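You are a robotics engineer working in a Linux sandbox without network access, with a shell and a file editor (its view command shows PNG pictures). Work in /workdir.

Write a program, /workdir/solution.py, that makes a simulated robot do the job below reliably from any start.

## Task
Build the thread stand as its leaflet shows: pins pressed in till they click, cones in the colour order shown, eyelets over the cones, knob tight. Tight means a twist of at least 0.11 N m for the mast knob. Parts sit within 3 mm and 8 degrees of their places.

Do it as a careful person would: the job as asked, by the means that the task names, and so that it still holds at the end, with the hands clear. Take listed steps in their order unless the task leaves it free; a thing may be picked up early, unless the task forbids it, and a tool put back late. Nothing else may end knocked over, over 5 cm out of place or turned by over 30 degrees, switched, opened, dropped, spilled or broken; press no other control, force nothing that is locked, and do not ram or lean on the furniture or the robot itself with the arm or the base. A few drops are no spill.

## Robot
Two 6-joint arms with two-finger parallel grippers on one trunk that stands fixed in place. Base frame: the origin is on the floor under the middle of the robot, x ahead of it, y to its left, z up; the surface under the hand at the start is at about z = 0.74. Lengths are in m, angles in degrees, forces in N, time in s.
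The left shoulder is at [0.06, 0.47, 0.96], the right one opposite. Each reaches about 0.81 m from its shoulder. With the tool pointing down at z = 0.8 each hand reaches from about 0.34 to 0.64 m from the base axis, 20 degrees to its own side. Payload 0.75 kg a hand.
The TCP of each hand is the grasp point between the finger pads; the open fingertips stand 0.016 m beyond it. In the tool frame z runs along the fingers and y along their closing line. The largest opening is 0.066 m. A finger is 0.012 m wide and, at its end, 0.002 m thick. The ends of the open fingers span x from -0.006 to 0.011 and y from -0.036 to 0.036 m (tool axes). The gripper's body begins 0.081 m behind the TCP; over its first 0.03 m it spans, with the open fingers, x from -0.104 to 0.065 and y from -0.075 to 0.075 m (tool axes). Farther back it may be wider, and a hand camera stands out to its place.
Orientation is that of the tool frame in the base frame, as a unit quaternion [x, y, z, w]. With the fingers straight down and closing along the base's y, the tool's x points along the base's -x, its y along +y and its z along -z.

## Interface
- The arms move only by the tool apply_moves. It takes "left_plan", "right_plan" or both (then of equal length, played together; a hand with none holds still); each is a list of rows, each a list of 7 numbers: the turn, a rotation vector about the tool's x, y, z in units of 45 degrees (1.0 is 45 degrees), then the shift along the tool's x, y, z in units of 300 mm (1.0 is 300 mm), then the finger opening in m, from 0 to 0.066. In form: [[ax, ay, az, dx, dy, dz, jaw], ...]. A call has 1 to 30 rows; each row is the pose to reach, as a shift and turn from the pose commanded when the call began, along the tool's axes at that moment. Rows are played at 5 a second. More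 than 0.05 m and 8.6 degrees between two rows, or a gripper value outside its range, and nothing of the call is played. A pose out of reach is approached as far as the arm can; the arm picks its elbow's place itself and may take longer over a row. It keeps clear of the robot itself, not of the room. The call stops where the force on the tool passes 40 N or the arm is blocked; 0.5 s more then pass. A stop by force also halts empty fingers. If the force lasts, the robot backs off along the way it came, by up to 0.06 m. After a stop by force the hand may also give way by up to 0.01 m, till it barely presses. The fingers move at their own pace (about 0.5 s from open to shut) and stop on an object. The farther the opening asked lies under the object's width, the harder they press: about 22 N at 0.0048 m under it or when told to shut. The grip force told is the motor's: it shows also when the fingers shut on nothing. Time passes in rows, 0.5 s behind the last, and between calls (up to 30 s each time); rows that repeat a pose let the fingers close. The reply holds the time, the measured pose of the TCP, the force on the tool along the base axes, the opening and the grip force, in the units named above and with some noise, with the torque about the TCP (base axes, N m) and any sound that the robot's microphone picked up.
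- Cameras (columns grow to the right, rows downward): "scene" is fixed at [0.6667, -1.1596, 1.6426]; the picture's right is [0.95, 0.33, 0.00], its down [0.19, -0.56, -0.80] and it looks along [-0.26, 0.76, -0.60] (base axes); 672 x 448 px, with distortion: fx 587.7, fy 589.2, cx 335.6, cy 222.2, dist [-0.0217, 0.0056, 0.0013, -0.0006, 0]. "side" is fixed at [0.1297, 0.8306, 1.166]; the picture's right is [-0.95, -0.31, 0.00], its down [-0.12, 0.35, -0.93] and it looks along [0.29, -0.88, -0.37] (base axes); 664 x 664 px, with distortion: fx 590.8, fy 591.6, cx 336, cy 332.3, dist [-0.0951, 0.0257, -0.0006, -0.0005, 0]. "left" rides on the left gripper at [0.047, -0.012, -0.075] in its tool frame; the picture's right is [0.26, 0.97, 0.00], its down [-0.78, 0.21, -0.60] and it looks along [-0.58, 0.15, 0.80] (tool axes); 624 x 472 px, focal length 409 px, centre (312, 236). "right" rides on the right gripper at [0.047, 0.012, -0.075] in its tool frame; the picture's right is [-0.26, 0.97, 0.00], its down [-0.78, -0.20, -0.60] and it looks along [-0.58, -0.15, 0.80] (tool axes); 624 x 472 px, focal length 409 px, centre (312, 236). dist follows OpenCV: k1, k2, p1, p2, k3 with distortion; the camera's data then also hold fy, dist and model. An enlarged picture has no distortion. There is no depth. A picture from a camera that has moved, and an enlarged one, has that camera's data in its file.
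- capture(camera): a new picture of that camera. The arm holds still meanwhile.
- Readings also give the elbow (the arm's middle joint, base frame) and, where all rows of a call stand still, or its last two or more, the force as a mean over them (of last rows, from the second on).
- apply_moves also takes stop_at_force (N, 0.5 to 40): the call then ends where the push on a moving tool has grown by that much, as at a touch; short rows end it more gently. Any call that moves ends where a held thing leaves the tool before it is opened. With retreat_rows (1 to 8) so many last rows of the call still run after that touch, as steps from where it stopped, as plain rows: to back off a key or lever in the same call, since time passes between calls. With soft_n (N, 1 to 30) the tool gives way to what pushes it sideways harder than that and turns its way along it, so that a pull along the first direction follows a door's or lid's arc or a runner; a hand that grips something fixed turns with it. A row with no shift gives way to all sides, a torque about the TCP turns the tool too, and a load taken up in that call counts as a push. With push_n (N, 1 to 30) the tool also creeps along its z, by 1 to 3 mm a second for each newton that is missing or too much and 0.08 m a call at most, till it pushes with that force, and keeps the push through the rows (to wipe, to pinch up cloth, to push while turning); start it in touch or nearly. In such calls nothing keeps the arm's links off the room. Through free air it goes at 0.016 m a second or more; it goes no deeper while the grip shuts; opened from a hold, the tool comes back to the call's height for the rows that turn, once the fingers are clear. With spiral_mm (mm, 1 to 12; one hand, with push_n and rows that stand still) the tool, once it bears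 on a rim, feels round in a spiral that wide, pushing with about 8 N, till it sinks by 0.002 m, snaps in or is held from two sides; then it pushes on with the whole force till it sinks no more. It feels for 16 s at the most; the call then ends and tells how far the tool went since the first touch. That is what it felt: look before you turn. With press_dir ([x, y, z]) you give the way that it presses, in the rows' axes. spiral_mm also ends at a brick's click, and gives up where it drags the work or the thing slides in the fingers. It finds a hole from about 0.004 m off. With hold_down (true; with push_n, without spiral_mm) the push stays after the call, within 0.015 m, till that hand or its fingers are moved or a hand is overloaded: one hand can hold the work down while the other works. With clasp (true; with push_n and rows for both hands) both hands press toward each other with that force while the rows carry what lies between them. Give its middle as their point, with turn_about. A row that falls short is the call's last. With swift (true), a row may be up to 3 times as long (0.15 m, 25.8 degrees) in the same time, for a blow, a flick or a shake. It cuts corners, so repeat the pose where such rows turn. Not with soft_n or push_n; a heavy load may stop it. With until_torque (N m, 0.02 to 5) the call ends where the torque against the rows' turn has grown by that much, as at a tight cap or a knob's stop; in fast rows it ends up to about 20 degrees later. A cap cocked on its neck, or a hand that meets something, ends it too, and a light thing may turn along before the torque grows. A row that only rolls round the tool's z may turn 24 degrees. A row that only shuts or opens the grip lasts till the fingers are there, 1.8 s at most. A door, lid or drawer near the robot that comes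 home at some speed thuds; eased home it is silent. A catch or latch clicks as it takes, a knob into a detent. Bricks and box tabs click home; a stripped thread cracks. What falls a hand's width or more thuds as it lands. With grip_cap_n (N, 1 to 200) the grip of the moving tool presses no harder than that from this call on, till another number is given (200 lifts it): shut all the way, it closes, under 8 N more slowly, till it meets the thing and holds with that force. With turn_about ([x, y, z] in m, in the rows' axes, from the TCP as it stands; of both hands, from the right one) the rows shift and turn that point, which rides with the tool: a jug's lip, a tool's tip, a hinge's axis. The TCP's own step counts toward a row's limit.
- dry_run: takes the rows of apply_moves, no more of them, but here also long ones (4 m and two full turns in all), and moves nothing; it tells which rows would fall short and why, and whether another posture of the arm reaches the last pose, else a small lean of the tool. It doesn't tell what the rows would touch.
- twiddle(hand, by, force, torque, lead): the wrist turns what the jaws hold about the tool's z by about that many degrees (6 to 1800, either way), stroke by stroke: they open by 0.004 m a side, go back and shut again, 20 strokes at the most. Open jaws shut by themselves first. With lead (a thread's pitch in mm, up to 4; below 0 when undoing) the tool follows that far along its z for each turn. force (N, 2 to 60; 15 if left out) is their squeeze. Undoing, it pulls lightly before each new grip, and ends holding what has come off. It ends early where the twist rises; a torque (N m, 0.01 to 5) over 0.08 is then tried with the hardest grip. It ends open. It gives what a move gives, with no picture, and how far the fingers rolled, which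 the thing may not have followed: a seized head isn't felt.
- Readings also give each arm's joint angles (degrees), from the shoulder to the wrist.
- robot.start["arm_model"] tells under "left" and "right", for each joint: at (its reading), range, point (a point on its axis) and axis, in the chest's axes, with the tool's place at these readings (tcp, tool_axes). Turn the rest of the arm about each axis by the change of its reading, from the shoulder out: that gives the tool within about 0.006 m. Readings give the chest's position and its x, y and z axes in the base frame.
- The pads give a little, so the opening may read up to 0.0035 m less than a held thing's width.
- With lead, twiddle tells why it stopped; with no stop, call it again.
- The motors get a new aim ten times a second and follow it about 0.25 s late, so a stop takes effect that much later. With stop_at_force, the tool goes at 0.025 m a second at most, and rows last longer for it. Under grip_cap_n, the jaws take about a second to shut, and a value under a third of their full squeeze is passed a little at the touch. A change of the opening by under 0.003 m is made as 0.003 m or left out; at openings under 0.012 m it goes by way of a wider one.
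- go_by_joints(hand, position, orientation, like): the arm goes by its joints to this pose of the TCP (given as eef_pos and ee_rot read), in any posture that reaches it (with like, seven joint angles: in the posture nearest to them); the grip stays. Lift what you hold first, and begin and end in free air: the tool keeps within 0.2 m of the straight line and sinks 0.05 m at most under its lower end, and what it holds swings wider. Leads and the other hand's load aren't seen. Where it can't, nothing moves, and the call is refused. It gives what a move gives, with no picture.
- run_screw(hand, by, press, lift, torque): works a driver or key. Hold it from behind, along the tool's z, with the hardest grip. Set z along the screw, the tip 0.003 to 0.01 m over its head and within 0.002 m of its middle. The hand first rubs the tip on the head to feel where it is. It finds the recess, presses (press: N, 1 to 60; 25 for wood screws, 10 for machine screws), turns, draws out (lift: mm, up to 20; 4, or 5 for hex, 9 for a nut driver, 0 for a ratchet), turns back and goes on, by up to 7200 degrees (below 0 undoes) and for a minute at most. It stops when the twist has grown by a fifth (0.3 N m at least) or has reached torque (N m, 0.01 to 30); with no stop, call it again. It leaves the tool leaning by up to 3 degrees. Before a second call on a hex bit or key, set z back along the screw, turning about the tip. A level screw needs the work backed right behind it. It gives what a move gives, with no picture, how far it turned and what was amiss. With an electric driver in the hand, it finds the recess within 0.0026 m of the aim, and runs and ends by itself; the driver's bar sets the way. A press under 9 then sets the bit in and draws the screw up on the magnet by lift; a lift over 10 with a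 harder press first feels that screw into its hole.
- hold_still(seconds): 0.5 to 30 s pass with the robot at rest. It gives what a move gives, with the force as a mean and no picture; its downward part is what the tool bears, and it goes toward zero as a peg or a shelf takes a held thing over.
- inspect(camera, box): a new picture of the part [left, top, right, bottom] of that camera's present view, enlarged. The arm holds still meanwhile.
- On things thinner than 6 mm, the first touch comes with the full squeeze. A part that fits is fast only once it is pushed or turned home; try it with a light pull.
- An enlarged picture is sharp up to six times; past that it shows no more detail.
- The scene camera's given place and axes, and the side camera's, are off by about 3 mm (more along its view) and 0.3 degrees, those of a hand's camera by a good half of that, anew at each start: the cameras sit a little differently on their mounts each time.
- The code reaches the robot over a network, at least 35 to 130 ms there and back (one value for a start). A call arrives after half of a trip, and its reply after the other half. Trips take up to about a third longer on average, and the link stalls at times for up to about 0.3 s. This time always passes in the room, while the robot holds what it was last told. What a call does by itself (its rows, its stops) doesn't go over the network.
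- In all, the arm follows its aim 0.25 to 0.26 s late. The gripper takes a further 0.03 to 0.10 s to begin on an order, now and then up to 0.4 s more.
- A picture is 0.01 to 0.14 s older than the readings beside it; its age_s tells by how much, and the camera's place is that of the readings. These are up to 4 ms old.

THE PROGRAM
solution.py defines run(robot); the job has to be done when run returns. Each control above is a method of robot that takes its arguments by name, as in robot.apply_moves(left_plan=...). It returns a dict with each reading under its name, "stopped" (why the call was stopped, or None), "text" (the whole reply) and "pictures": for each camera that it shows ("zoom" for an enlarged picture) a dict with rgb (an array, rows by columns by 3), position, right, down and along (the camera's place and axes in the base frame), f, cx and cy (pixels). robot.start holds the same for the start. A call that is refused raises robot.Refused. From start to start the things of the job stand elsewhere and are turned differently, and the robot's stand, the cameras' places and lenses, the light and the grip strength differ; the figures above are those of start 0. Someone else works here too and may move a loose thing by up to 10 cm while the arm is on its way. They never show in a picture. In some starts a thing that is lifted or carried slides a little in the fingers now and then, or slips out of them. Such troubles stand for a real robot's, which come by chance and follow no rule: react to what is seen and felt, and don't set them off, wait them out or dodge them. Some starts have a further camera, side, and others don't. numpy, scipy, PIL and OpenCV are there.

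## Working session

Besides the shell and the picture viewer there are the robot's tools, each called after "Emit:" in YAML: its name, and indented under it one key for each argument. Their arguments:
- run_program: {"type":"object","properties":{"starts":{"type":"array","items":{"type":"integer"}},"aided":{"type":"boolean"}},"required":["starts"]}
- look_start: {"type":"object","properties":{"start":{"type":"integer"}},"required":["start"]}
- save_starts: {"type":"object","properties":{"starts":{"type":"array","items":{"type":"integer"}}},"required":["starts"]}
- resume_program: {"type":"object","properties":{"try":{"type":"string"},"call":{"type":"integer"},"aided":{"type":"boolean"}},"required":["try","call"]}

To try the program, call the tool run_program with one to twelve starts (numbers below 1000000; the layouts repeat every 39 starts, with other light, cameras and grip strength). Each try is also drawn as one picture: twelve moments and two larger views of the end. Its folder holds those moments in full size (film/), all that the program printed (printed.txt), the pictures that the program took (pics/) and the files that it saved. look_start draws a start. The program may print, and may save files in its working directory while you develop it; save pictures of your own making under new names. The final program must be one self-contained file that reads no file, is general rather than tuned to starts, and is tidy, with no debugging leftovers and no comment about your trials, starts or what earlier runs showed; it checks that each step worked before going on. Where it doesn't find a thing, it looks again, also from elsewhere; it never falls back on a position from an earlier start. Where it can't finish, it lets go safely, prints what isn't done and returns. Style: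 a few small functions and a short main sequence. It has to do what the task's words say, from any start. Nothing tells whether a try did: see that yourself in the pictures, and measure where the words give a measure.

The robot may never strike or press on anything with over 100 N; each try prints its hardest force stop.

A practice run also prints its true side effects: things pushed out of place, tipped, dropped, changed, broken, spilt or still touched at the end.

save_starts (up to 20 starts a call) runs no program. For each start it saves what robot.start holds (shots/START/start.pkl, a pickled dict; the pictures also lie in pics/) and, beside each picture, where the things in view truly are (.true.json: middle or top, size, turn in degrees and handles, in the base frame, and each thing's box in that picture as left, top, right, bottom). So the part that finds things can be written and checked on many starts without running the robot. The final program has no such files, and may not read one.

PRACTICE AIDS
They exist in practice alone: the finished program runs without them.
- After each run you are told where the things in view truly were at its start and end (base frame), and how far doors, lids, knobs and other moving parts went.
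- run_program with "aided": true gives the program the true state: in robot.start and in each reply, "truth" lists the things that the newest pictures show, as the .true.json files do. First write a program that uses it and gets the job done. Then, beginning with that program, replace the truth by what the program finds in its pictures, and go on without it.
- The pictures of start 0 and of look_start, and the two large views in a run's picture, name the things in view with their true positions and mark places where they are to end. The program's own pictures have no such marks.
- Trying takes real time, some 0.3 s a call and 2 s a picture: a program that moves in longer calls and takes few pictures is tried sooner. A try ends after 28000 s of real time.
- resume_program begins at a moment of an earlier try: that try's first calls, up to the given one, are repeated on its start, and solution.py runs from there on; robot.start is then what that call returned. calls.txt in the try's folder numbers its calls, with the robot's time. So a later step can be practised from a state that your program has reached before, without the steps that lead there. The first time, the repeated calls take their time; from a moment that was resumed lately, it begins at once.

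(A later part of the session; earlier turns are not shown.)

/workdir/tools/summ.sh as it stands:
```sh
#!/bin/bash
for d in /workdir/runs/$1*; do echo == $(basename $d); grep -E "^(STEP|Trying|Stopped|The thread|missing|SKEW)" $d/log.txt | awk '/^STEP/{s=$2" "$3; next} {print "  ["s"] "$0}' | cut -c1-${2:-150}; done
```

Emit:
run_program:
  starts: [78,79,81,82,83,86,87,89,90,92,94,97]
  aided: false

```text
start 78: the program ran to its end; ended at 1637 s after 906 calls; force stops 0; side effects: none; picture: runs/055_start78/film.png
truly, at the start (base frame, m): felt pad middle [0.307, -0.322, 0.744], turned 17.0 degrees; cone holder middle [0.382, -0.517, 0.759], turned -79.0 degrees; overlock cone middle [0.473, 0.192, 0.795], turned 179.0 degrees; felt pad middle [0.616, -0.39, 0.744], turned -58.0 degrees; cone holder middle [0.39, -0.372, 0.759], turned 148.0 degrees; overlock cone middle [0.349, 0.36, 0.795], turned -179.0 degrees; felt pad middle [0.29, -0.522, 0.744], turned 129.0 degrees; cone holder middle [0.199, -0.508, 0.759], turned -165.0 degrees; overlock cone middle [0.459, 0.321, 0.795], turned 19.0 degrees; felt pad middle [0.214, -0.357, 0.744], turned 101.0 degrees; cone holder middle [0.299, -0.236, 0.759], turned 6.0 degrees; overlock cone middle [0.553, 0.283, 0.795], turned -136.0 degrees; mast middle [0.485, -0.49, 0.856], turned -90.0 degrees; guide bar middle [0.227, 0.245, 0.746], turned -91.0 degrees; wound bobbin middle [0.265, -0.055, 0.745], turned -123.0 degrees; spool pin middle [0.485, -0.29, 0.795], turned -90.0 degrees
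truly, at the end (base frame, m): felt pad middle [0.392, -0.022, 0.766], turned -57.0 degrees; cone holder middle [0.392, 0.064, 0.788], turned -117.0 degrees; overlock cone middle [0.393, 0.064, 0.825], turned 165.0 degrees; felt pad middle [0.392, -0.108, 0.766], turned -21.0 degrees; cone holder middle [0.392, -0.022, 0.788], turned 78.0 degrees; overlock cone middle [0.393, -0.022, 0.825], turned -115.0 degrees; felt pad middle [0.392, 0.064, 0.766], turned -54.0 degrees; cone holder middle [0.392, -0.194, 0.788], turned -51.0 degrees; overlock cone middle [0.391, -0.107, 0.825], turned 93.0 degrees; felt pad middle [0.392, -0.194, 0.766], turned -124.0 degrees; cone holder middle [0.392, -0.107, 0.788], turned -98.0 degrees; overlock cone middle [0.391, -0.194, 0.825], turned 124.0 degrees; mast middle [0.452, -0.065, 0.856], turned -90.0 degrees; guide bar middle [0.423, -0.065, 0.95], turned -91.0 degrees; wound bobbin middle [0.453, -0.194, 0.767], turned -138.0 degrees; spool pin middle [0.392, 0.064, 0.795], turned 36.0 degrees

start 79: the program ran to its end; ended at 1945 s after 1059 calls; force stops 0; side effects: none; picture: runs/055_start79/film.png
truly, at the start (base frame, m): felt pad middle [0.453, -0.196, 0.744], turned 162.0 degrees; cone holder middle [0.33, -0.382, 0.759], turned 93.0 degrees; overlock cone middle [0.549, 0.298, 0.795], turned 123.0 degrees; felt pad middle [0.449, -0.292, 0.744], turned -43.0 degrees; cone holder middle [0.461, -0.385, 0.759], turned -72.0 degrees; overlock cone middle [0.759, 0.297, 0.795], turned -16.0 degrees; felt pad middle [0.356, -0.155, 0.744], turned -162.0 degrees; cone holder middle [0.664, -0.325, 0.759], turned -157.0 degrees; overlock cone middle [0.612, 0.429, 0.795], turned -20.0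 degrees; felt pad middle [0.324, -0.287, 0.744], turned -71.0 degrees; cone holder middle [0.345, 0.097, 0.759], turned 67.0 degrees; overlock cone middle [0.464, 0.43, 0.795], turned 123.0 degrees; mast middle [0.573, -0.378, 0.856], turned -85.0 degrees; guide bar middle [0.345, 0.308, 0.746], turned -101.0 degrees; wound bobbin middle [0.418, 0.066, 0.745], turned -112.0 degrees; spool pin middle [0.554, -0.179, 0.795], turned -85.0 degrees
truly, at the end (base frame, m): felt pad middle [0.491, 0.164, 0.766], turned -73.0 degrees; cone holder middle [0.492, 0.164, 0.788], turned -85.0 degrees; overlock cone middle [0.492, 0.164, 0.825], turned 108.0 degrees; felt pad middle [0.492, -0.008, 0.766], turned 70.0 degrees; cone holder middle [0.492, -0.008, 0.788], turned 65.0 degrees; overlock cone middle [0.492, 0.078, 0.825], turned -95.0 degrees; felt pad middle [0.491, 0.078, 0.766], turned -52.0 degrees; cone holder middle [0.492, -0.094, 0.788], turned -120.0 degrees; overlock cone middle [0.492, -0.009, 0.825], turned -125.0 degrees; felt pad middle [0.492, -0.094, 0.766], turned 42.0 degrees; cone holder middle [0.491, 0.077, 0.788], turned 177.0 degrees; overlock cone middle [0.493, -0.094, 0.825], turned -26.0 degrees; mast middle [0.552, 0.035, 0.856], turned -88.0 degrees; guide bar middle [0.523, 0.035, 0.95], turned -90.0 degrees; wound bobbin middle [0.552, -0.094, 0.767], turned -73.0 degrees; spool pin middle [0.491, 0.164, 0.795], turned 57.0 degrees

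start 81: the program ran to its end; ended at 2206 s after 1212 calls; force stops 0; side effects: none; picture: runs/055_start81/film.png
truly, at the start (base frame, m): felt pad middle [0.333, -0.074, 0.744], turned -146.0 degrees; cone holder middle [0.651, -0.402, 0.759], turned -146.0 degrees; overlock cone middle [0.376, 0.128, 0.795], turned 125.0 degrees; felt pad middle [0.443, -0.522, 0.744], turned 97.0 degrees; cone holder middle [0.329, -0.308, 0.759], turned -99.0 degrees; overlock cone middle [0.459, 0.236, 0.795], turned 125.0 degrees; felt pad middle [0.421, -0.237, 0.744], turned 99.0 degrees; cone holder middle [0.311, -0.496, 0.759], turned -76.0 degrees; overlock cone middle [0.496, 0.389, 0.795], turned 170.0 degrees; felt pad middle [0.39, -0.391, 0.744], turned -37.0 degrees; cone holder middle [0.321, -0.182, 0.759], turned -141.0 degrees; overlock cone middle [0.756, 0.264, 0.795], turned -42.0 degrees; mast middle [0.551, -0.43, 0.856], turned -88.0 degrees; guide bar middle [0.342, 0.377, 0.746], turned -86.0 degrees; wound bobbin middle [0.295, 0.124, 0.745], turned 124.0 degrees; spool pin middle [0.545, -0.23, 0.795], turned -88.0 degrees
truly, at the end (base frame, m): felt pad middle [0.492, 0.028, 0.766], turned -125.0 degrees; cone holder middle [0.492, -0.144, 0.788], turned 119.0 degrees; overlock cone middle [0.493, 0.113, 0.825], turned 127.0 degrees; felt pad middle [0.492, -0.058, 0.766], turned -103.0 degrees; cone holder middle [0.492, -0.059, 0.788], turned 13.0 degrees; overlock cone middle [0.492, 0.028, 0.825], turned 20.0 degrees; felt pad middle [0.492, 0.114, 0.766], turned 59.0 degrees; cone holder middle [0.492, 0.114, 0.788], turned 106.0 degrees; overlock cone middle [0.493, -0.059, 0.825], turned 46.0 degrees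; felt pad middle [0.492, -0.144, 0.766], turned 101.0 degrees; cone holder middle [0.492, 0.027, 0.788], turned -42.0 degrees; overlock cone middle [0.492, -0.144, 0.825], turned -179.0 degrees; mast middle [0.552, -0.015, 0.856], turned -87.0 degrees; guide bar middle [0.523, -0.014, 0.95], turned -93.0 degrees; wound bobbin middle [0.552, -0.144, 0.767], turned 162.0 degrees; spool pin middle [0.492, 0.114, 0.795], turned 9.0 degrees

start 82: the program ran to its end; ended at 1554 s after 926 calls; force stops 0; side effects: none; picture: runs/055_start82/film.png
truly, at the start (base frame, m): felt pad middle [0.394, -0.128, 0.744], turned -2.0 degrees; cone holder middle [0.357, -0.364, 0.759], turned 176.0 degrees; overlock cone middle [0.57, 0.494, 0.795], turned 160.0 degrees; felt pad middle [0.486, -0.156, 0.744], turned -103.0 degrees; cone holder middle [0.499, -0.321, 0.759], turned -17.0 degrees; overlock cone middle [0.479, 0.507, 0.795], turned 115.0 degrees; felt pad middle [0.341, 0.017, 0.744], turned 157.0 degrees; cone holder middle [0.448, -0.397, 0.759], turned -106.0 degrees; overlock cone middle [0.584, 0.396, 0.795], turned -32.0 degrees; felt pad middle [0.343, -0.264, 0.744], turned -21.0 degrees; cone holder middle [0.318, -0.132, 0.759], turned 64.0 degrees; overlock cone middle [0.488, 0.326, 0.795], turned 96.0 degrees; mast middle [0.584, -0.34, 0.856], turned -90.0 degrees; guide bar middle [0.357, 0.411, 0.746], turned -81.0 degrees; wound bobbin middle [0.371, 0.159, 0.745], turned 111.0 degrees; spool pin middle [0.585, -0.14, 0.795], turned -90.0 degrees
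truly, at the end (base frame, m): felt pad middle [0.492, 0.042, 0.766], turned -97.0 degrees; cone holder middle [0.492, -0.044, 0.788], turned -65.0 degrees; overlock cone middle [0.492, 0.215, 0.825], turned 121.0 degrees; felt pad middle [0.491, 0.214, 0.766], turned -47.0 degrees; cone holder middle [0.492, 0.214, 0.788], turned 131.0 degrees; overlock cone middle [0.492, 0.128, 0.825], turned -62.0 degrees; felt pad middle [0.492, 0.128, 0.766], turned 178.0 degrees; cone holder middle [0.492, 0.042, 0.788], turned 34.0 degrees; overlock cone middle [0.491, 0.043, 0.825], turned -101.0 degrees; felt pad middle [0.492, -0.044, 0.766], turned 75.0 degrees; cone holder middle [0.492, 0.128, 0.788], turned 146.0 degrees; overlock cone middle [0.493, -0.043, 0.825], turned 153.0 degrees; mast middle [0.552, 0.085, 0.856], turned 90.0 degrees; guide bar middle [0.522, 0.086, 0.95], turned -90.0 degrees; wound bobbin middle [0.551, -0.044, 0.767], turned 99.0 degrees; spool pin middle [0.492, 0.214, 0.796], turned 46.0 degrees

start 83: the program ran to its end; ended at 1946 s after 1045 calls; force stops 0; side effects: none; picture: runs/055_start83/film.png
truly, at the start (base frame, m): felt pad middle [0.401, -0.243, 0.744], turned -171.0 degrees; cone holder middle [0.493, -0.227, 0.759], turned 170.0 degrees; overlock cone middle [0.678, 0.3, 0.795], turned -103.0 degrees; felt pad middle [0.756, -0.437, 0.744], turned -157.0 degrees; cone holder middle [0.477, -0.394, 0.759], turned 153.0 degrees; overlock cone middle [0.56, 0.275, 0.795], turned 20.0 degrees; felt pad middle [0.376, -0.046, 0.744], turned -12.0 degrees; cone holder middle [0.316, -0.466, 0.759], turned 15.0 degrees; overlock cone middle [0.582, 0.376, 0.795], turned -167.0 degrees;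 felt pad middle [0.335, -0.372, 0.744], turned -135.0 degrees; cone holder middle [0.434, -0.472, 0.759], turned -162.0 degrees; overlock cone middle [0.471, 0.225, 0.795], turned -96.0 degrees; mast middle [0.585, -0.44, 0.856], turned -90.0 degrees; guide bar middle [0.369, 0.223, 0.746], turned 90.0 degrees; wound bobbin middle [0.361, -0.181, 0.745], turned -22.0 degrees; spool pin middle [0.585, -0.24, 0.795], turned -90.0 degrees
truly, at the end (base frame, m): felt pad middle [0.49, -0.059, 0.766], turned -60.0 degrees; cone holder middle [0.49, 0.114, 0.788], turned 149.0 degrees; overlock cone middle [0.491, 0.114, 0.825], turned -118.0 degrees; felt pad middle [0.491, -0.145, 0.766], turned -77.0 degrees; cone holder middle [0.49, 0.027, 0.788], turned -64.0 degrees; overlock cone middle [0.491, 0.028, 0.825], turned -26.0 degrees; felt pad middle [0.49, 0.027, 0.766], turned 3.0 degrees; cone holder middle [0.492, -0.145, 0.788], turned 173.0 degrees; overlock cone middle [0.492, -0.058, 0.825], turned 81.0 degrees; felt pad middle [0.489, 0.114, 0.766], turned 30.0 degrees; cone holder middle [0.491, -0.058, 0.788], turned -16.0 degrees; overlock cone middle [0.492, -0.145, 0.825], turned -160.0 degrees; mast middle [0.551, -0.015, 0.856], turned 178.0 degrees; guide bar middle [0.522, -0.016, 0.95], turned -90.0 degrees; wound bobbin middle [0.551, -0.144, 0.767], turned 71.0 degrees; spool pin middle [0.49, 0.113, 0.795], turned -4.0 degrees

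start 86: the program ran to its end; ended at 1942 s after 1074 calls; force stops 0; side effects: none; picture: runs/055_start86/film.png
truly, at the start (base frame, m): felt pad middle [0.477, -0.236, 0.744], turned -85.0 degrees; cone holder middle [0.563, -0.496, 0.759], turned -66.0 degrees; overlock cone middle [0.472, 0.438, 0.795], turned 78.0 degrees; felt pad middle [0.679, -0.249, 0.744], turned -136.0 degrees; cone holder middle [0.308, -0.417, 0.759], turned -79.0 degrees; overlock cone middle [0.467, 0.343, 0.795], turned -141.0 degrees; felt pad middle [0.366, -0.318, 0.744], turned -102.0 degrees; cone holder middle [0.399, -0.2, 0.759], turned 63.0 degrees; overlock cone middle [0.607, 0.372, 0.795], turned 157.0 degrees; felt pad middle [0.479, -0.416, 0.744], turned 170.0 degrees; cone holder middle [0.346, -0.09, 0.759], turned 16.0 degrees; overlock cone middle [0.467, 0.247, 0.795], turned -72.0 degrees; mast middle [0.568, -0.427, 0.856], turned -94.0 degrees; guide bar middle [0.333, 0.242, 0.746], turned 96.0 degrees; wound bobbin middle [0.368, 0.036, 0.745], turned -116.0 degrees; spool pin middle [0.582, -0.227, 0.795], turned -94.0 degrees
truly, at the end (base frame, m): felt pad middle [0.491, -0.058, 0.766], turned -155.0 degrees; cone holder middle [0.492, 0.113, 0.788], turned -80.0 degrees; overlock cone middle [0.492, 0.114, 0.825], turned -52.0 degrees; felt pad middle [0.491, -0.144, 0.766], turned -84.0 degrees; cone holder middle [0.492, -0.144, 0.788], turned -164.0 degrees; overlock cone middle [0.492, 0.028, 0.825], turned 88.0 degrees; felt pad middle [0.491, 0.027, 0.766], turned -25.0 degrees; cone holder middle [0.491, -0.058, 0.788], turned -30.0 degrees; overlock cone middle [0.491, -0.058, 0.825], turned 57.0 degrees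; felt pad middle [0.491, 0.114, 0.766], turned -42.0 degrees; cone holder middle [0.492, 0.028, 0.788], turned 35.0 degrees; overlock cone middle [0.492, -0.144, 0.825], turned -139.0 degrees; mast middle [0.551, -0.015, 0.856], turned -91.0 degrees; guide bar middle [0.523, -0.015, 0.95], turned -91.0 degrees; wound bobbin middle [0.551, -0.144, 0.767], turned -145.0 degrees; spool pin middle [0.492, 0.114, 0.795], turned 6.0 degrees

start 87: the program ran to its end; ended at 2063 s after 1107 calls; force stops 0; side effects: none; picture: runs/055_start87/film.png
truly, at the start (base frame, m): felt pad middle [0.444, -0.248, 0.744], turned -99.0 degrees; cone holder middle [0.719, -0.289, 0.759], turned 80.0 degrees; overlock cone middle [0.616, 0.236, 0.795], turned 67.0 degrees; felt pad middle [0.391, -0.071, 0.744], turned 50.0 degrees; cone holder middle [0.465, -0.373, 0.759], turned 154.0 degrees; overlock cone middle [0.393, 0.474, 0.795], turned 159.0 degrees; felt pad middle [0.335, 0.039, 0.744], turned 155.0 degrees; cone holder middle [0.442, -0.464, 0.759], turned 54.0 degrees; overlock cone middle [0.465, 0.34, 0.795], turned -90.0 degrees; felt pad middle [0.344, -0.296, 0.744], turned -2.0 degrees; cone holder middle [0.37, -0.455, 0.759], turned 4.0 degrees; overlock cone middle [0.556, 0.347, 0.795], turned 106.0 degrees; mast middle [0.574, -0.437, 0.856], turned -92.0 degrees; guide bar middle [0.383, 0.254, 0.746], turned -90.0 degrees; wound bobbin middle [0.306, 0.189, 0.745], turned -68.0 degrees; spool pin middle [0.582, -0.237, 0.795], turned -92.0 degrees
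truly, at the end (base frame, m): felt pad middle [0.491, -0.058, 0.766], turned -179.0 degrees; cone holder middle [0.492, -0.144, 0.788], turned 151.0 degrees; overlock cone middle [0.493, 0.114, 0.825], turned 53.0 degrees; felt pad middle [0.492, 0.114, 0.766], turned 75.0 degrees; cone holder middle [0.492, 0.027, 0.788], turned -68.0 degrees; overlock cone middle [0.493, 0.027, 0.825], turned 5.0 degrees; felt pad middle [0.491, 0.028, 0.766], turned 96.0 degrees; cone holder middle [0.491, -0.058, 0.788], turned -2.0 degrees; overlock cone middle [0.492, -0.058, 0.825], turned 132.0 degrees; felt pad middle [0.491, -0.144, 0.766], turned -93.0 degrees; cone holder middle [0.492, 0.114, 0.788], turned 170.0 degrees; overlock cone middle [0.492, -0.144, 0.825], turned 44.0 degrees; mast middle [0.551, -0.015, 0.856], turned -87.0 degrees; guide bar middle [0.522, -0.014, 0.95], turned -92.0 degrees; wound bobbin middle [0.551, -0.145, 0.767], turned -66.0 degrees; spool pin middle [0.492, 0.114, 0.795], turned -6.0 degrees

start 89: the program ran to its end; ended at 2639 s after 1354 calls; force stops 0; side effects: none; picture: runs/055_start89/film.png
truly, at the start (base frame, m): felt pad middle [0.386, -0.139, 0.744], turned 19.0 degrees; cone holder middle [0.499, -0.187, 0.759], turned 102.0 degrees; overlock cone middle [0.578, 0.259, 0.795], turned -22.0 degrees; felt pad middle [0.768, -0.333, 0.744], turned 112.0 degrees; cone holder middle [0.331, -0.402, 0.759], turned 157.0 degrees; overlock cone middle [0.607, 0.367, 0.795], turned 102.0 degrees; felt pad middle [0.663, -0.266, 0.744], turned -95.0 degrees; cone holder middle [0.464, -0.416, 0.759], turned -58.0 degrees; overlock cone middle [0.497, 0.383, 0.795], turned 93.0 degrees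; felt pad middle [0.452, -0.31, 0.744], turned -99.0 degrees; cone holder middle [0.388, 0.036, 0.759], turned 93.0 degrees; overlock cone middle [0.468, 0.286, 0.795], turned 126.0 degrees; mast middle [0.577, -0.373, 0.856], turned -90.0 degrees; guide bar middle [0.343, 0.343, 0.746], turned -88.0 degrees; wound bobbin middle [0.607, 0.119, 0.745], turned -33.0 degrees; spool pin middle [0.579, -0.173, 0.795], turned -90.0 degrees
truly, at the end (base frame, m): felt pad middle [0.492, -0.007, 0.766], turned -75.0 degrees; cone holder middle [0.493, 0.164, 0.788], turned 169.0 degrees; overlock cone middle [0.494, 0.164, 0.825], turned -39.0 degrees; felt pad middle [0.492, -0.094, 0.766], turned -149.0 degrees; cone holder middle [0.493, -0.094, 0.788], turned 71.0 degrees; overlock cone middle [0.491, 0.079, 0.825], turned 65.0 degrees; felt pad middle [0.492, 0.164, 0.766], turned 6.0 degrees; cone holder middle [0.493, -0.008, 0.788], turned -123.0 degrees; overlock cone middle [0.492, -0.008, 0.825], turned 159.0 degrees; felt pad middle [0.492, 0.078, 0.766], turned 36.0 degrees; cone holder middle [0.492, 0.078, 0.788], turned 111.0 degrees; overlock cone middle [0.493, -0.093, 0.825], turned -173.0 degrees; mast middle [0.548, 0.035, 0.856], turned -90.0 degrees; guide bar middle [0.516, 0.034, 0.949], turned -90.0 degrees; wound bobbin middle [0.551, -0.094, 0.767], turned -162.0 degrees; spool pin middle [0.492, 0.164, 0.795], turned 49.0 degrees

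start 90: the program ran to its end; ended at 2446 s after 1291 calls; force stops 0; side effects: none; picture: runs/055_start90/film.png
truly, at the start (base frame, m): felt pad middle [0.477, -0.243, 0.744], turned -35.0 degrees; cone holder middle [0.704, -0.332, 0.759], turned 152.0 degrees; overlock cone middle [0.472, 0.463, 0.795], turned 115.0 degrees; felt pad middle [0.484, -0.348, 0.744], turned -78.0 degrees; cone holder middle [0.387, -0.406, 0.759], turned -54.0 degrees; overlock cone middle [0.465, 0.361, 0.795], turned -8.0 degrees; felt pad middle [0.398, 0.128, 0.744], turned -91.0 degrees; cone holder middle [0.317, -0.042, 0.759], turned 51.0 degrees; overlock cone middle [0.644, 0.401, 0.795], turned 25.0 degrees; felt pad middle [0.35, -0.277, 0.744], turned -167.0 degrees; cone holder middle [0.386, -0.206, 0.759], turned -94.0 degrees; overlock cone middle [0.573, 0.269, 0.795], turned -84.0 degrees; mast middle [0.589, -0.407, 0.856], turned -87.0 degrees; guide bar middle [0.368, 0.33, 0.746], turned -95.0 degrees; wound bobbin middle [0.616, -0.039, 0.745], turned 104.0 degrees; spool pin middle [0.579, -0.207, 0.795], turned -87.0 degrees
truly, at the end (base frame, m): felt pad middle [0.492, -0.009, 0.766], turned 79.0 degrees; cone holder middle [0.492, -0.094, 0.788], turned 148.0 degrees; overlock cone middle [0.491, 0.163, 0.825], turned -28.0 degrees; felt pad middle [0.491, -0.095, 0.766], turned 21.0 degrees; cone holder middle [0.491, 0.164, 0.788], turned 125.0 degrees; overlock cone middle [0.492, 0.078, 0.825], turned -131.0 degrees; felt pad middle [0.491, 0.078, 0.766], turned -159.0 degrees; cone holder middle [0.492, 0.077, 0.788], turned 76.0 degrees; overlock cone middle [0.491, -0.009, 0.825], turned 20.0 degrees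; felt pad middle [0.491, 0.163, 0.766], turned -14.0 degrees; cone holder middle [0.492, -0.008, 0.788], turned 17.0 degrees; overlock cone middle [0.492, -0.093, 0.825], turned -51.0 degrees; mast middle [0.551, 0.035, 0.856], turned -92.0 degrees; guide bar middle [0.522, 0.036, 0.95], turned -91.0 degrees; wound bobbin middle [0.551, -0.095, 0.767], turned 122.0 degrees; spool pin middle [0.491, 0.164, 0.795], turned 46.0 degrees

start 92: the program ran to its end; ended at 1827 s after 1001 calls; force stops 0; side effects: none; picture: runs/055_start92/film.png
truly, at the start (base frame, m): felt pad middle [0.305, -0.02, 0.744], turned 14.0 degrees; cone holder middle [0.433, -0.206, 0.759], turned -117.0 degrees; overlock cone middle [0.452, 0.481, 0.795], turned 44.0 degrees; felt pad middle [0.633, -0.257, 0.744], turned -60.0 degrees; cone holder middle [0.654, -0.169, 0.759], turned -41.0 degrees; overlock cone middle [0.455, 0.625, 0.795], turned 13.0 degrees; felt pad middle [0.258, -0.161, 0.744], turned -146.0 degrees; cone holder middle [0.425, -0.295, 0.759], turned 107.0 degrees; overlock cone middle [0.509, 0.363, 0.795], turned 95.0 degrees; felt pad middle [0.452, -0.117, 0.744], turned -86.0 degrees; cone holder middle [0.295, -0.288, 0.759], turned -17.0 degrees; overlock cone middle [0.632, 0.569, 0.795], turned -62.0 degrees; mast middle [0.535, -0.29, 0.856], turned -90.0 degrees; guide bar middle [0.304, 0.328, 0.746], turned -94.0 degrees; wound bobbin middle [0.328, 0.056, 0.745], turned 171.0 degrees; spool pin middle [0.535, -0.09, 0.795], turned -90.0 degrees
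truly, at the end (base frame, m): felt pad middle [0.442, 0.178, 0.766], turned 36.0 degrees; cone holder middle [0.442, 0.092, 0.788], turned -5.0 degrees; overlock cone middle [0.442, 0.265, 0.825], turned -85.0 degrees; felt pad middle [0.442, 0.006, 0.766], turned -111.0 degrees; cone holder middle [0.443, 0.006, 0.788], turned -32.0 degrees; overlock cone middle [0.441, 0.177, 0.825], turned 173.0 degrees; felt pad middle [0.442, 0.092, 0.766], turned 108.0 degrees; cone holder middle [0.441, 0.178, 0.788], turned 63.0 degrees; overlock cone middle [0.442, 0.092, 0.825], turned -11.0 degrees; felt pad middle [0.442, 0.264, 0.766], turned 29.0 degrees; cone holder middle [0.442, 0.264, 0.788], turned -104.0 degrees; overlock cone middle [0.444, 0.006, 0.825], turned -117.0 degrees; mast middle [0.502, 0.135, 0.856], turned 89.0 degrees; guide bar middle [0.473, 0.135, 0.95], turned -91.0 degrees; wound bobbin middle [0.502, 0.007, 0.767], turned 70.0 degrees; spool pin middle [0.442, 0.264, 0.796], turned 30.0 degrees

start 94: the program ran to its end; ended at 3952 s after 2208 calls; force stops 0; side effects: none; picture: runs/055_start94/film.png
truly, at the start (base frame, m): felt pad middle [0.666, -0.323, 0.744], turned 176.0 degrees; cone holder middle [0.436, -0.556, 0.759], turned -158.0 degrees; overlock cone middle [0.516, 0.228, 0.795], turned -110.0 degrees; felt pad middle [0.673, -0.432, 0.744], turned -15.0 degrees; cone holder middle [0.297, -0.401, 0.759], turned 4.0 degrees; overlock cone middle [0.413, 0.237, 0.795], turned -142.0 degrees; felt pad middle [0.296, -0.318, 0.744], turned -61.0 degrees; cone holder middle [0.264, -0.534, 0.759], turned 125.0 degrees; overlock cone middle [0.496, 0.341, 0.795], turned -98.0 degrees; felt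 pad middle [0.437, -0.425, 0.744], turned 25.0 degrees; cone holder middle [0.326, -0.12, 0.759], turned 158.0 degrees; overlock cone middle [0.679, 0.213, 0.795], turned 0.0 degrees; mast middle [0.535, -0.49, 0.856], turned -90.0 degrees; guide bar middle [0.295, 0.192, 0.746], turned -81.0 degrees; wound bobbin middle [0.548, -0.086, 0.745], turned -163.0 degrees; spool pin middle [0.535, -0.29, 0.795], turned -90.0 degrees
truly, at the end (base frame, m): felt pad middle [0.442, -0.194, 0.766], turned 86.0 degrees; cone holder middle [0.442, -0.021, 0.788], turned 161.0 degrees; overlock cone middle [0.443, 0.064, 0.825], turned -133.0 degrees; felt pad middle [0.442, 0.065, 0.766], turned 65.0 degrees; cone holder middle [0.443, -0.194, 0.788], turned -89.0 degrees; overlock cone middle [0.442, -0.021, 0.825], turned 101.0 degrees; felt pad middle [0.417, -0.097, 0.79], turned 138.0 degrees; cone holder middle [0.264, -0.534, 0.759], turned 125.0 degrees; overlock cone middle [0.461, -0.118, 0.845], turned 153.0 degrees; felt pad middle [0.442, -0.022, 0.766], turned 155.0 degrees; cone holder middle [0.442, 0.064, 0.788], turned -128.0 degrees; overlock cone middle [0.443, -0.194, 0.825], turned 51.0 degrees; mast middle [0.502, -0.065, 0.856], turned 92.0 degrees; guide bar middle [0.473, -0.063, 0.95], turned -93.0 degrees; wound bobbin middle [0.502, -0.194, 0.767], turned -142.0 degrees; spool pin middle [0.442, 0.064, 0.796], turned 21.0 degrees

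start 97: the program ran to its end; ended at 1894 s after 1012 calls; force stops 0; side effects: none; picture: runs/055_start97/film.png
truly, at the start (base frame, m): felt pad middle [0.415, -0.232, 0.744], turned -105.0 degrees; cone holder middle [0.649, -0.413, 0.759], turned -174.0 degrees; overlock cone middle [0.293, 0.077, 0.795], turned -87.0 degrees; felt pad middle [0.391, -0.42, 0.744], turned 170.0 degrees; cone holder middle [0.433, -0.326, 0.759], turned -59.0 degrees; overlock cone middle [0.689, 0.284, 0.795], turned -43.0 degrees; felt pad middle [0.31, -0.213, 0.744], turned -65.0 degrees; cone holder middle [0.319, -0.322, 0.759], turned 51.0 degrees; overlock cone middle [0.499, 0.392, 0.795], turned -74.0 degrees; felt pad middle [0.673, -0.286, 0.744], turned 5.0 degrees; cone holder middle [0.28, -0.088, 0.759], turned 103.0 degrees; overlock cone middle [0.498, 0.301, 0.795], turned -97.0 degrees; mast middle [0.535, -0.39, 0.856], turned -90.0 degrees; guide bar middle [0.321, 0.431, 0.746], turned -68.0 degrees; wound bobbin middle [0.555, -0.059, 0.745], turned 21.0 degrees; spool pin middle [0.535, -0.19, 0.795], turned -90.0 degrees
truly, at the end (base frame, m): felt pad middle [0.436, 0.071, 0.766], turned 21.0 degrees; cone holder middle [0.44, -0.1, 0.788], turned -147.0 degrees; overlock cone middle [0.435, 0.159, 0.825], turned -66.0 degrees; felt pad middle [0.435, 0.158, 0.766], turned 137.0 degrees; cone holder middle [0.439, -0.015, 0.788], turned 75.0 degrees; overlock cone middle [0.437, 0.072, 0.825], turned -103.0 degrees; felt pad middle [0.438, -0.014, 0.766], turned 47.0 degrees; cone holder middle [0.435, 0.158, 0.788], turned -161.0 degrees; overlock cone middle [0.438, -0.014, 0.825], turned 166.0 degrees;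 felt pad middle [0.44, -0.1, 0.766], turned -6.0 degrees; cone holder middle [0.436, 0.072, 0.788], turned 119.0 degrees; overlock cone middle [0.44, -0.099, 0.825], turned -41.0 degrees; mast middle [0.497, 0.03, 0.856], turned -91.0 degrees; guide bar middle [0.468, 0.029, 0.95], turned -90.0 degrees; wound bobbin middle [0.499, -0.099, 0.767], turned 11.0 degrees; spool pin middle [0.435, 0.158, 0.795], turned 21.0 degrees
```

```bash
cd /workdir; bash tools/summ.sh 055; for d in runs/055_*; do echo $(basename $d) $(grep -E "^STEP (tighten|end)" $d/log.txt | awk '{print $2,$6}') $(grep "Colour" $d/log.txt); done
```

```text
== 055_start78
  [tighten cpu] SKEW -1.1224366216985122 h 0.9048918515487685
  [end cpu] The thread stand is built.
== 055_start79
  [tighten cpu] SKEW -0.6888309608730386 h 1.363262145181352
  [end cpu] The thread stand is built.
== 055_start81
  [12 cone] Trying again: the cone holder slipped out.
  [16 cream] Trying again: the cream cone slipped out.
  [tighten cpu] SKEW -2.5233162740842343 h 1.2905395606565833
  [end cpu] The thread stand is built.
== 055_start82
  [tighten cpu] Stopped: the knob is not where it was thought to be. Not done: tightening the knob
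== 055_start83
  [7 felt] Trying again: the felt pad was missed.
  [tighten cpu] SKEW -0.23920032837214628 h 1.495573675001225
  [end cpu] The thread stand is built.
== 055_start86
  [5 felt] Trying again: the felt pad is not where it was thought to be.
  [tighten cpu] SKEW -0.868844005124184 h 1.2422502366578954
  [end cpu] The thread stand is built.
== 055_start87
  [6 felt] Trying again: the felt pad slipped out.
  [8 felt] Trying again: the felt pad is not where it was thought to be.
  [tighten cpu] SKEW -1.461106596710695 h 1.106434545009364
  [end cpu] The thread stand is built.
== 055_start89
  [] missing ['felt pad']
  [tighten cpu] Stopped: the knob does not get tight. Not done: tightening the knob
== 055_start90
  [15 bobbin] Trying again: the right hand does not get to its place.
  [18 cream] Trying again: the cream cone slipped out.
  [tighten cpu] SKEW -1.2649470626492199 h 1.3629271518401538
  [end cpu] The thread stand is built.
== 055_start92
  [tighten cpu] SKEW -1.0554096496789593 h 1.2561430308862498
  [end cpu] The thread stand is built.
== 055_start94
  [8 felt] Trying again: the felt pad is not where it was thought to be.
  [8 felt] Trying FAILED STEP the felt pad is lost
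  [12 cone] Trying again: the cone holder is not where it was thought to be.
  [12 cone] Trying again: the cone holder is not where it was thought to be.
  [12 cone] Trying again: the cone holder is not where it was thought to be.
  [12 cone] Trying again: the cone holder is not where it was thought to be.
  [12 cone] Trying again: the cone holder is not where it was thought to be.
  [12 cone] Trying again: the cone holder is not where it was thought to be.
  [12 cone] Trying again: the cone holder is not where it was thought to be.
  [12 cone] Trying again: the base has moved.
  [12 cone] Trying again: the cone holder is not where it was thought to be.
  [12 cone] Trying again: the cone holder is not where it was thought to be.
  [12 cone] Trying FAILED STEP the cone holder is not in its place
  [14 cone] Trying again: the cone holder slipped out.
  [18 cream] Trying again: the cream cone is not where it was thought to be.
  [18 cream] Trying FAILED STEP the cream cone is lost
  [19 pink] Trying again: the pink cone slipped out.
  [tighten cpu] SKEW -2.5239300024651734 h 0.994092511814813
  [end cpu] The thread stand is built.
== 055_start97
  [] missing ['guide bar']
  [18 pink] Trying again: the pink cone slipped out.
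  [tighten cpu] SKEW -1.1304087414476813 h 1.2216357696138687
  [end cpu] The thread stand is built.
055_start78 tighten 2673 end 4439 Colour order: pink cone, red cone, cream cone, purple cone
055_start79 tighten 2889 end 5093 Colour order: pink cone, red cone, cream cone, purple cone
055_start81 tighten 3226 end 5722 Colour order: pink cone, red cone, cream cone, purple cone
055_start82 tighten 3140 Colour order: pink cone, red cone, cream cone, purple cone
055_start83 tighten 3086 end 5586 Colour order: pink cone, red cone, cream cone, purple cone
055_start86 tighten 2945 end 5269 Colour order: pink cone, red cone, cream cone, purple cone
055_start87 tighten 2919 end 5565 Colour order: pink cone, red cone, cream cone, purple cone
055_start89 tighten 3160 Colour order: pink cone, red cone, cream cone, purple cone
055_start90 tighten 4181 end 6328 Colour order: pink cone, red cone, cream cone, purple cone
055_start92 tighten 2840 end 4538 Colour order: pink cone, red cone, cream cone, purple cone
055_start94 tighten 6226 end 8127 Colour order: pink cone, red cone, cream cone, purple cone
055_start97 tighten 3056 end 5262 Colour order: pink cone, red cone, cream cone, purple cone
```

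```bash
cd /workdir; awk '/^STEP 2[0-9] knob|^STEP tighten/{on=1} on' runs/055_start82/log.txt | grep -v "not in view" | grep -E "STEP|PLAN|knob|wound|wind|Stopped|lower|where|settle" | sed -E 's/ +/ /g; s/ sd \[[^]]*\]//' | cut -c1-190 | tail -70
```

```text
 fit 2692 l knob share 0.71 n 45 w 0.5 d [ 0.2 -0. -0.1] [ 0.1 -0.2 0. ] 
 fit 2693 r knob share 0.65 n 48 w 1.6 d [-1.2 0.9 -0.5] [-0. 0. 0.1] 
 fit 2694 l knob share 0.71 n 45 w 0.2 d [-0.2 -0. 0.1] [ 0. -0. 0.] 
 locate knob [0.6 0.71 0.65 0.71] own [-0.8 0.4 -2.4 0.2 1.6 -0.6]
 fit 2695 r knob share 0.36 n 68 w 3.8 d [26.6 -2.6 -2.9] [-0.8 -9.6 -0.3] FAIL
 fit 2696 l knob share 0.69 n 45 w 0.8 d [-0.1 0.1 -0.2] [ 0.7 2.5 -0. ] 
 fit 2697 r knob share 0.59 n 51 w 1.0 d [ 0.3 -0.8 1. ] [ 0. 0. -0.1] 
 fit 2698 l knob share 0.71 n 45 w 0.9 d [-0.2 0.1 0. ] [ 0.1 0.1 -0. ] 
 fit 2699 r knob share 0.59 n 48 w 1.4 d [-1. 1.6 -0.3] [-0.1 0.1 0.1] 
 fit 2700 l knob share 0.73 n 45 w 1.7 d [ 0.1 0.1 -0.6] [ 0. -0.2 0. ] 
 fit 2701 r knob share 0.62 n 49 w 0.7 d [-0. -0.2 0. ] [-0. 0.1 0. ] 
 fit 2702 l knob share 0.78 n 45 w 0.8 d [-0.2 -0. -0. ] [-0. 0.1 -0. ] 
 locate knob [0.59 0.73 0.62 0.78] own [-0.8 0.5 -2.6 0.3 1.6 -0.2]
 fit 2703 l knob share 0.73 n 45 w 0.7 d [-1. 0.1 0.2] [ 0.7 2.7 -0. ] 
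 fit 2704 r knob share 0.57 n 52 w 1.0 d [ 0.9 -0.6 0.5] [-0. -0.1 -0.1] 
 fit 2705 l knob share 0.67 n 45 w 0.3 d [ 0.3 0.1 -0.2] [ 0.1 -0. 0. ] 
 fit 2706 r knob share 0.54 n 49 w 0.7 d [-0.1 0.2 0. ] [-0. -0. 0.] 
 fit 2707 l knob share 0.78 n 45 w 0.3 d [-0.3 -0. 0.1] [0.1 0.1 0. ] 
 fit 2708 r knob share 0.57 n 50 w 0.4 d [ 0.7 -0.7 0.3] [ 0. -0. -0.] 
 fit 2709 l knob share 0.62 n 45 w 0.4 d [ 0.3 0. -0.1] [-0. -0. 0.] 
 fit 2710 r knob share 0.50 n 49 w 0.5 d [-0. 0.1 0. ] [-0. -0. 0.] 
 locate knob [0.5 0.62 0.57 0.78] own [-0.7 0.5 -2.6 0.4 1.7 -0.1]
 where knob [-0.2 0. -0.8] lean [ 2. -2.2] yaw -39.6 own [-0.8 0.4 -2.4 0.2 1.6 -0.6]
 LOOK 914 knob
 fit 2718 r knob share 0.37 n 69 w 3.1 d [-1.2 -0.8 -4.5] [-0.1 0.1 -0. ] FAIL
 fit 2719 l knob share 0.23 n 68 w 2.5 d [-0.8 -2.6 -4.1] [ 0.1 -0.1 0. ] FAIL
 fit 2720 r knob share 0.44 n 69 w 2.4 d [ 1.5 3.6 -0.4] [-0.9 -0.6 -0.2] 
 fit 2721 l knob share 0.09 n 68 w 1.1 d [-0.7 -0.4 1.4] [0.1 0. 0. ] FAIL
 fit 2722 r knob share 0.42 n 67 w 5.4 d [-1.8 14. -3.6] [-0.2 -0. -0.1] 
 fit 2723 l knob share 0.22 n 68 w 1.9 d [ 0.9 0.9 -2.2] [0. 0.1 0.1] FAIL
 fit 2724 r knob share 0.44 n 69 w 1.6 d [ 0.2 -3.2 0.9] [-0. -0.1 0.1] 
 fit 2725 l knob share 0.15 n 68 w 2.2 d [ 0. 2.4 -1.2] [ 0. 0. -0.] FAIL
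 locate knob [0.42 0. 0.44 0. ] own [ 0.8 2.8 -0.6 -0.7 -0.7 -0.1]
 fit 2726 r knob share 0.49 n 68 w 4.9 d [ 8.6 -1.8 2.8] [ 8.3 -0.6 -0.5] 
 fit 2727 l knob share 0.14 n 68 w 3.6 d [-0.9 -6.2 4. ] [-0.3 -0.2 0.3] FAIL
 fit 2728 r knob share 0.49 n 68 w 0.7 d [ 0.1 -1.9 0.8] [-0.1 -0. 0.8] 
 fit 2729 l knob share 0.12 n 68 w 2.7 d [ 1.3 -4.9 0.7] [-0.2 0.2 0.2] FAIL
 fit 2730 r knob share 0.54 n 68 w 0.5 d [ 0. -1.1 0.4] [-0. 0. -0.8] 
 fit 2731 l knob share 0.12 n 68 w 1.4 d [ 0.9 -2.4 -0.2] [-0.1 0.1 0.3] FAIL
 fit 2732 r knob share 0.47 n 68 w 0.7 d [ 0. -0.4 0.3] [-0. -0.1 -0.3] 
 fit 2733 l knob share 0.09 n 69 w 2.4 d [-0.3 -2.5 1.8] [-0.1 -0. 0.3] FAIL
 locate knob [0.54 0. 0.47 0. ] own [ 8.5 -1.5 2.8 8.1 -0.6 -0.8]
 fit 2734 l knob share 0.23 n 58 w 5.6 d [ 1.6 -4.8 -11.1] [-2.1 10.2 -2.1] FAIL
 fit 2735 r knob share 0.48 n 68 w 4.8 d [ 7.9 -1. 2.4] [ 7.9 2.8 -0.1] 
 fit 2736 l knob share 0.13 n 68 w 2.0 d [ 1.2 -4.4 0.8] [-0. 0.1 -0.1] FAIL
 fit 2737 r knob share 0.54 n 68 w 1.0 d [ 0.1 -1.3 0.5] [ 0.3 -0.1 0.5] 
 fit 2738 l knob share 0.13 n 68 w 3.2 d [-0.7 -4.7 2.4] [-0. 0. -1.5] FAIL
 fit 2739 r knob share 0.52 n 68 w 0.3 d [-0. -0.7 0.2] [-0.1 0. 0.7] 
 fit 2740 l knob share 0.16 n 69 w 2.1 d [ 0.6 -3.1 0.8] [-0.1 0. -0.6] FAIL
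 fit 2741 r knob share 0.48 n 68 w 0.5 d [ 0. -0.7 0.3] [0.1 0. 0.6] 
 locate knob [0.48 0. 0.52 0. ] own [ 7.8 -0.6 2.4 8.1 2.6 2. ]
 where knob [ 0.8 2.8 -0.6] lean [-0.6 0.7] yaw -0.1 own [ 0.8 2.8 -0.6 -0.7 -0.7 -0.1]
STEP tighten cpu 350 wall 3140
 LOOK 921 knob
 fit 2744 l knob share 0.33 n 68 w 3.5 d [-1.1 5.5 -1.3] [-0.4 -0.1 -0.2] FAIL
 fit 2745 l knob share 0.28 n 68 w 2.2 d [-4.5 -1.3 0.6] [ 0.1 -0.5 0.1] FAIL
 fit 2746 l knob share 0.34 n 68 w 3.5 d [-1. 5.5 -1.3] [-0.4 -0.1 -0.1] FAIL
 fit 2747 l knob share 0.35 n 68 w 2.0 d [-4.2 -1. 0.4] [ 0.1 -0.4 0.1] FAIL
 locate knob [0. 0.] own [ 0. 0. -0. -0. -0. -0.]
 fit 2748 l knob share 0.32 n 68 w 4.8 d [ -8.8 -11.1 17.1] [ 0.7 -1.4 0.1] FAIL
 fit 2749 l knob share 0.23 n 68 w 3.0 d [ 0.1 5.9 -2. ] [ 1.7 -4.5 0.5] FAIL
 fit 2750 l knob share 0.36 n 66 w 3.6 d [ 8.2 9.3 -6.9] [-2.4 0. -0.3] FAIL
 fit 2751 l knob share 0.21 n 68 w 3.7 d [ 5.1 8. -3.8] [ 1.2 -5.1 0.3] FAIL
 locate knob [0. 0.] own [ 0. 0. -0. -0. -0. -0.]
 fit 2752 l knob share 0.23 n 68 w 3.0 d [ 0.1 5.9 -2. ] [ 1.7 -4.5 0.5] FAIL
 fit 2753 l knob share 0.32 n 68 w 4.8 d [ -8.8 -11.1 17.1] [ 0.7 -1.4 0.1] FAIL
 fit 2754 l knob share 0.21 n 68 w 3.7 d [ 5.1 8. -3.8] [ 1.2 -5.1 0.3] FAIL
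 fit 2755 l knob share 0.36 n 66 w 3.6 d [ 8.2 9.3 -6.9] [-2.4 0. -0.3] FAIL
 locate knob [0. 0.] own [ 0. 0. -0. -0. -0. -0.]
Stopped: the knob is not where it was thought to be. Not done: tightening the knob
```

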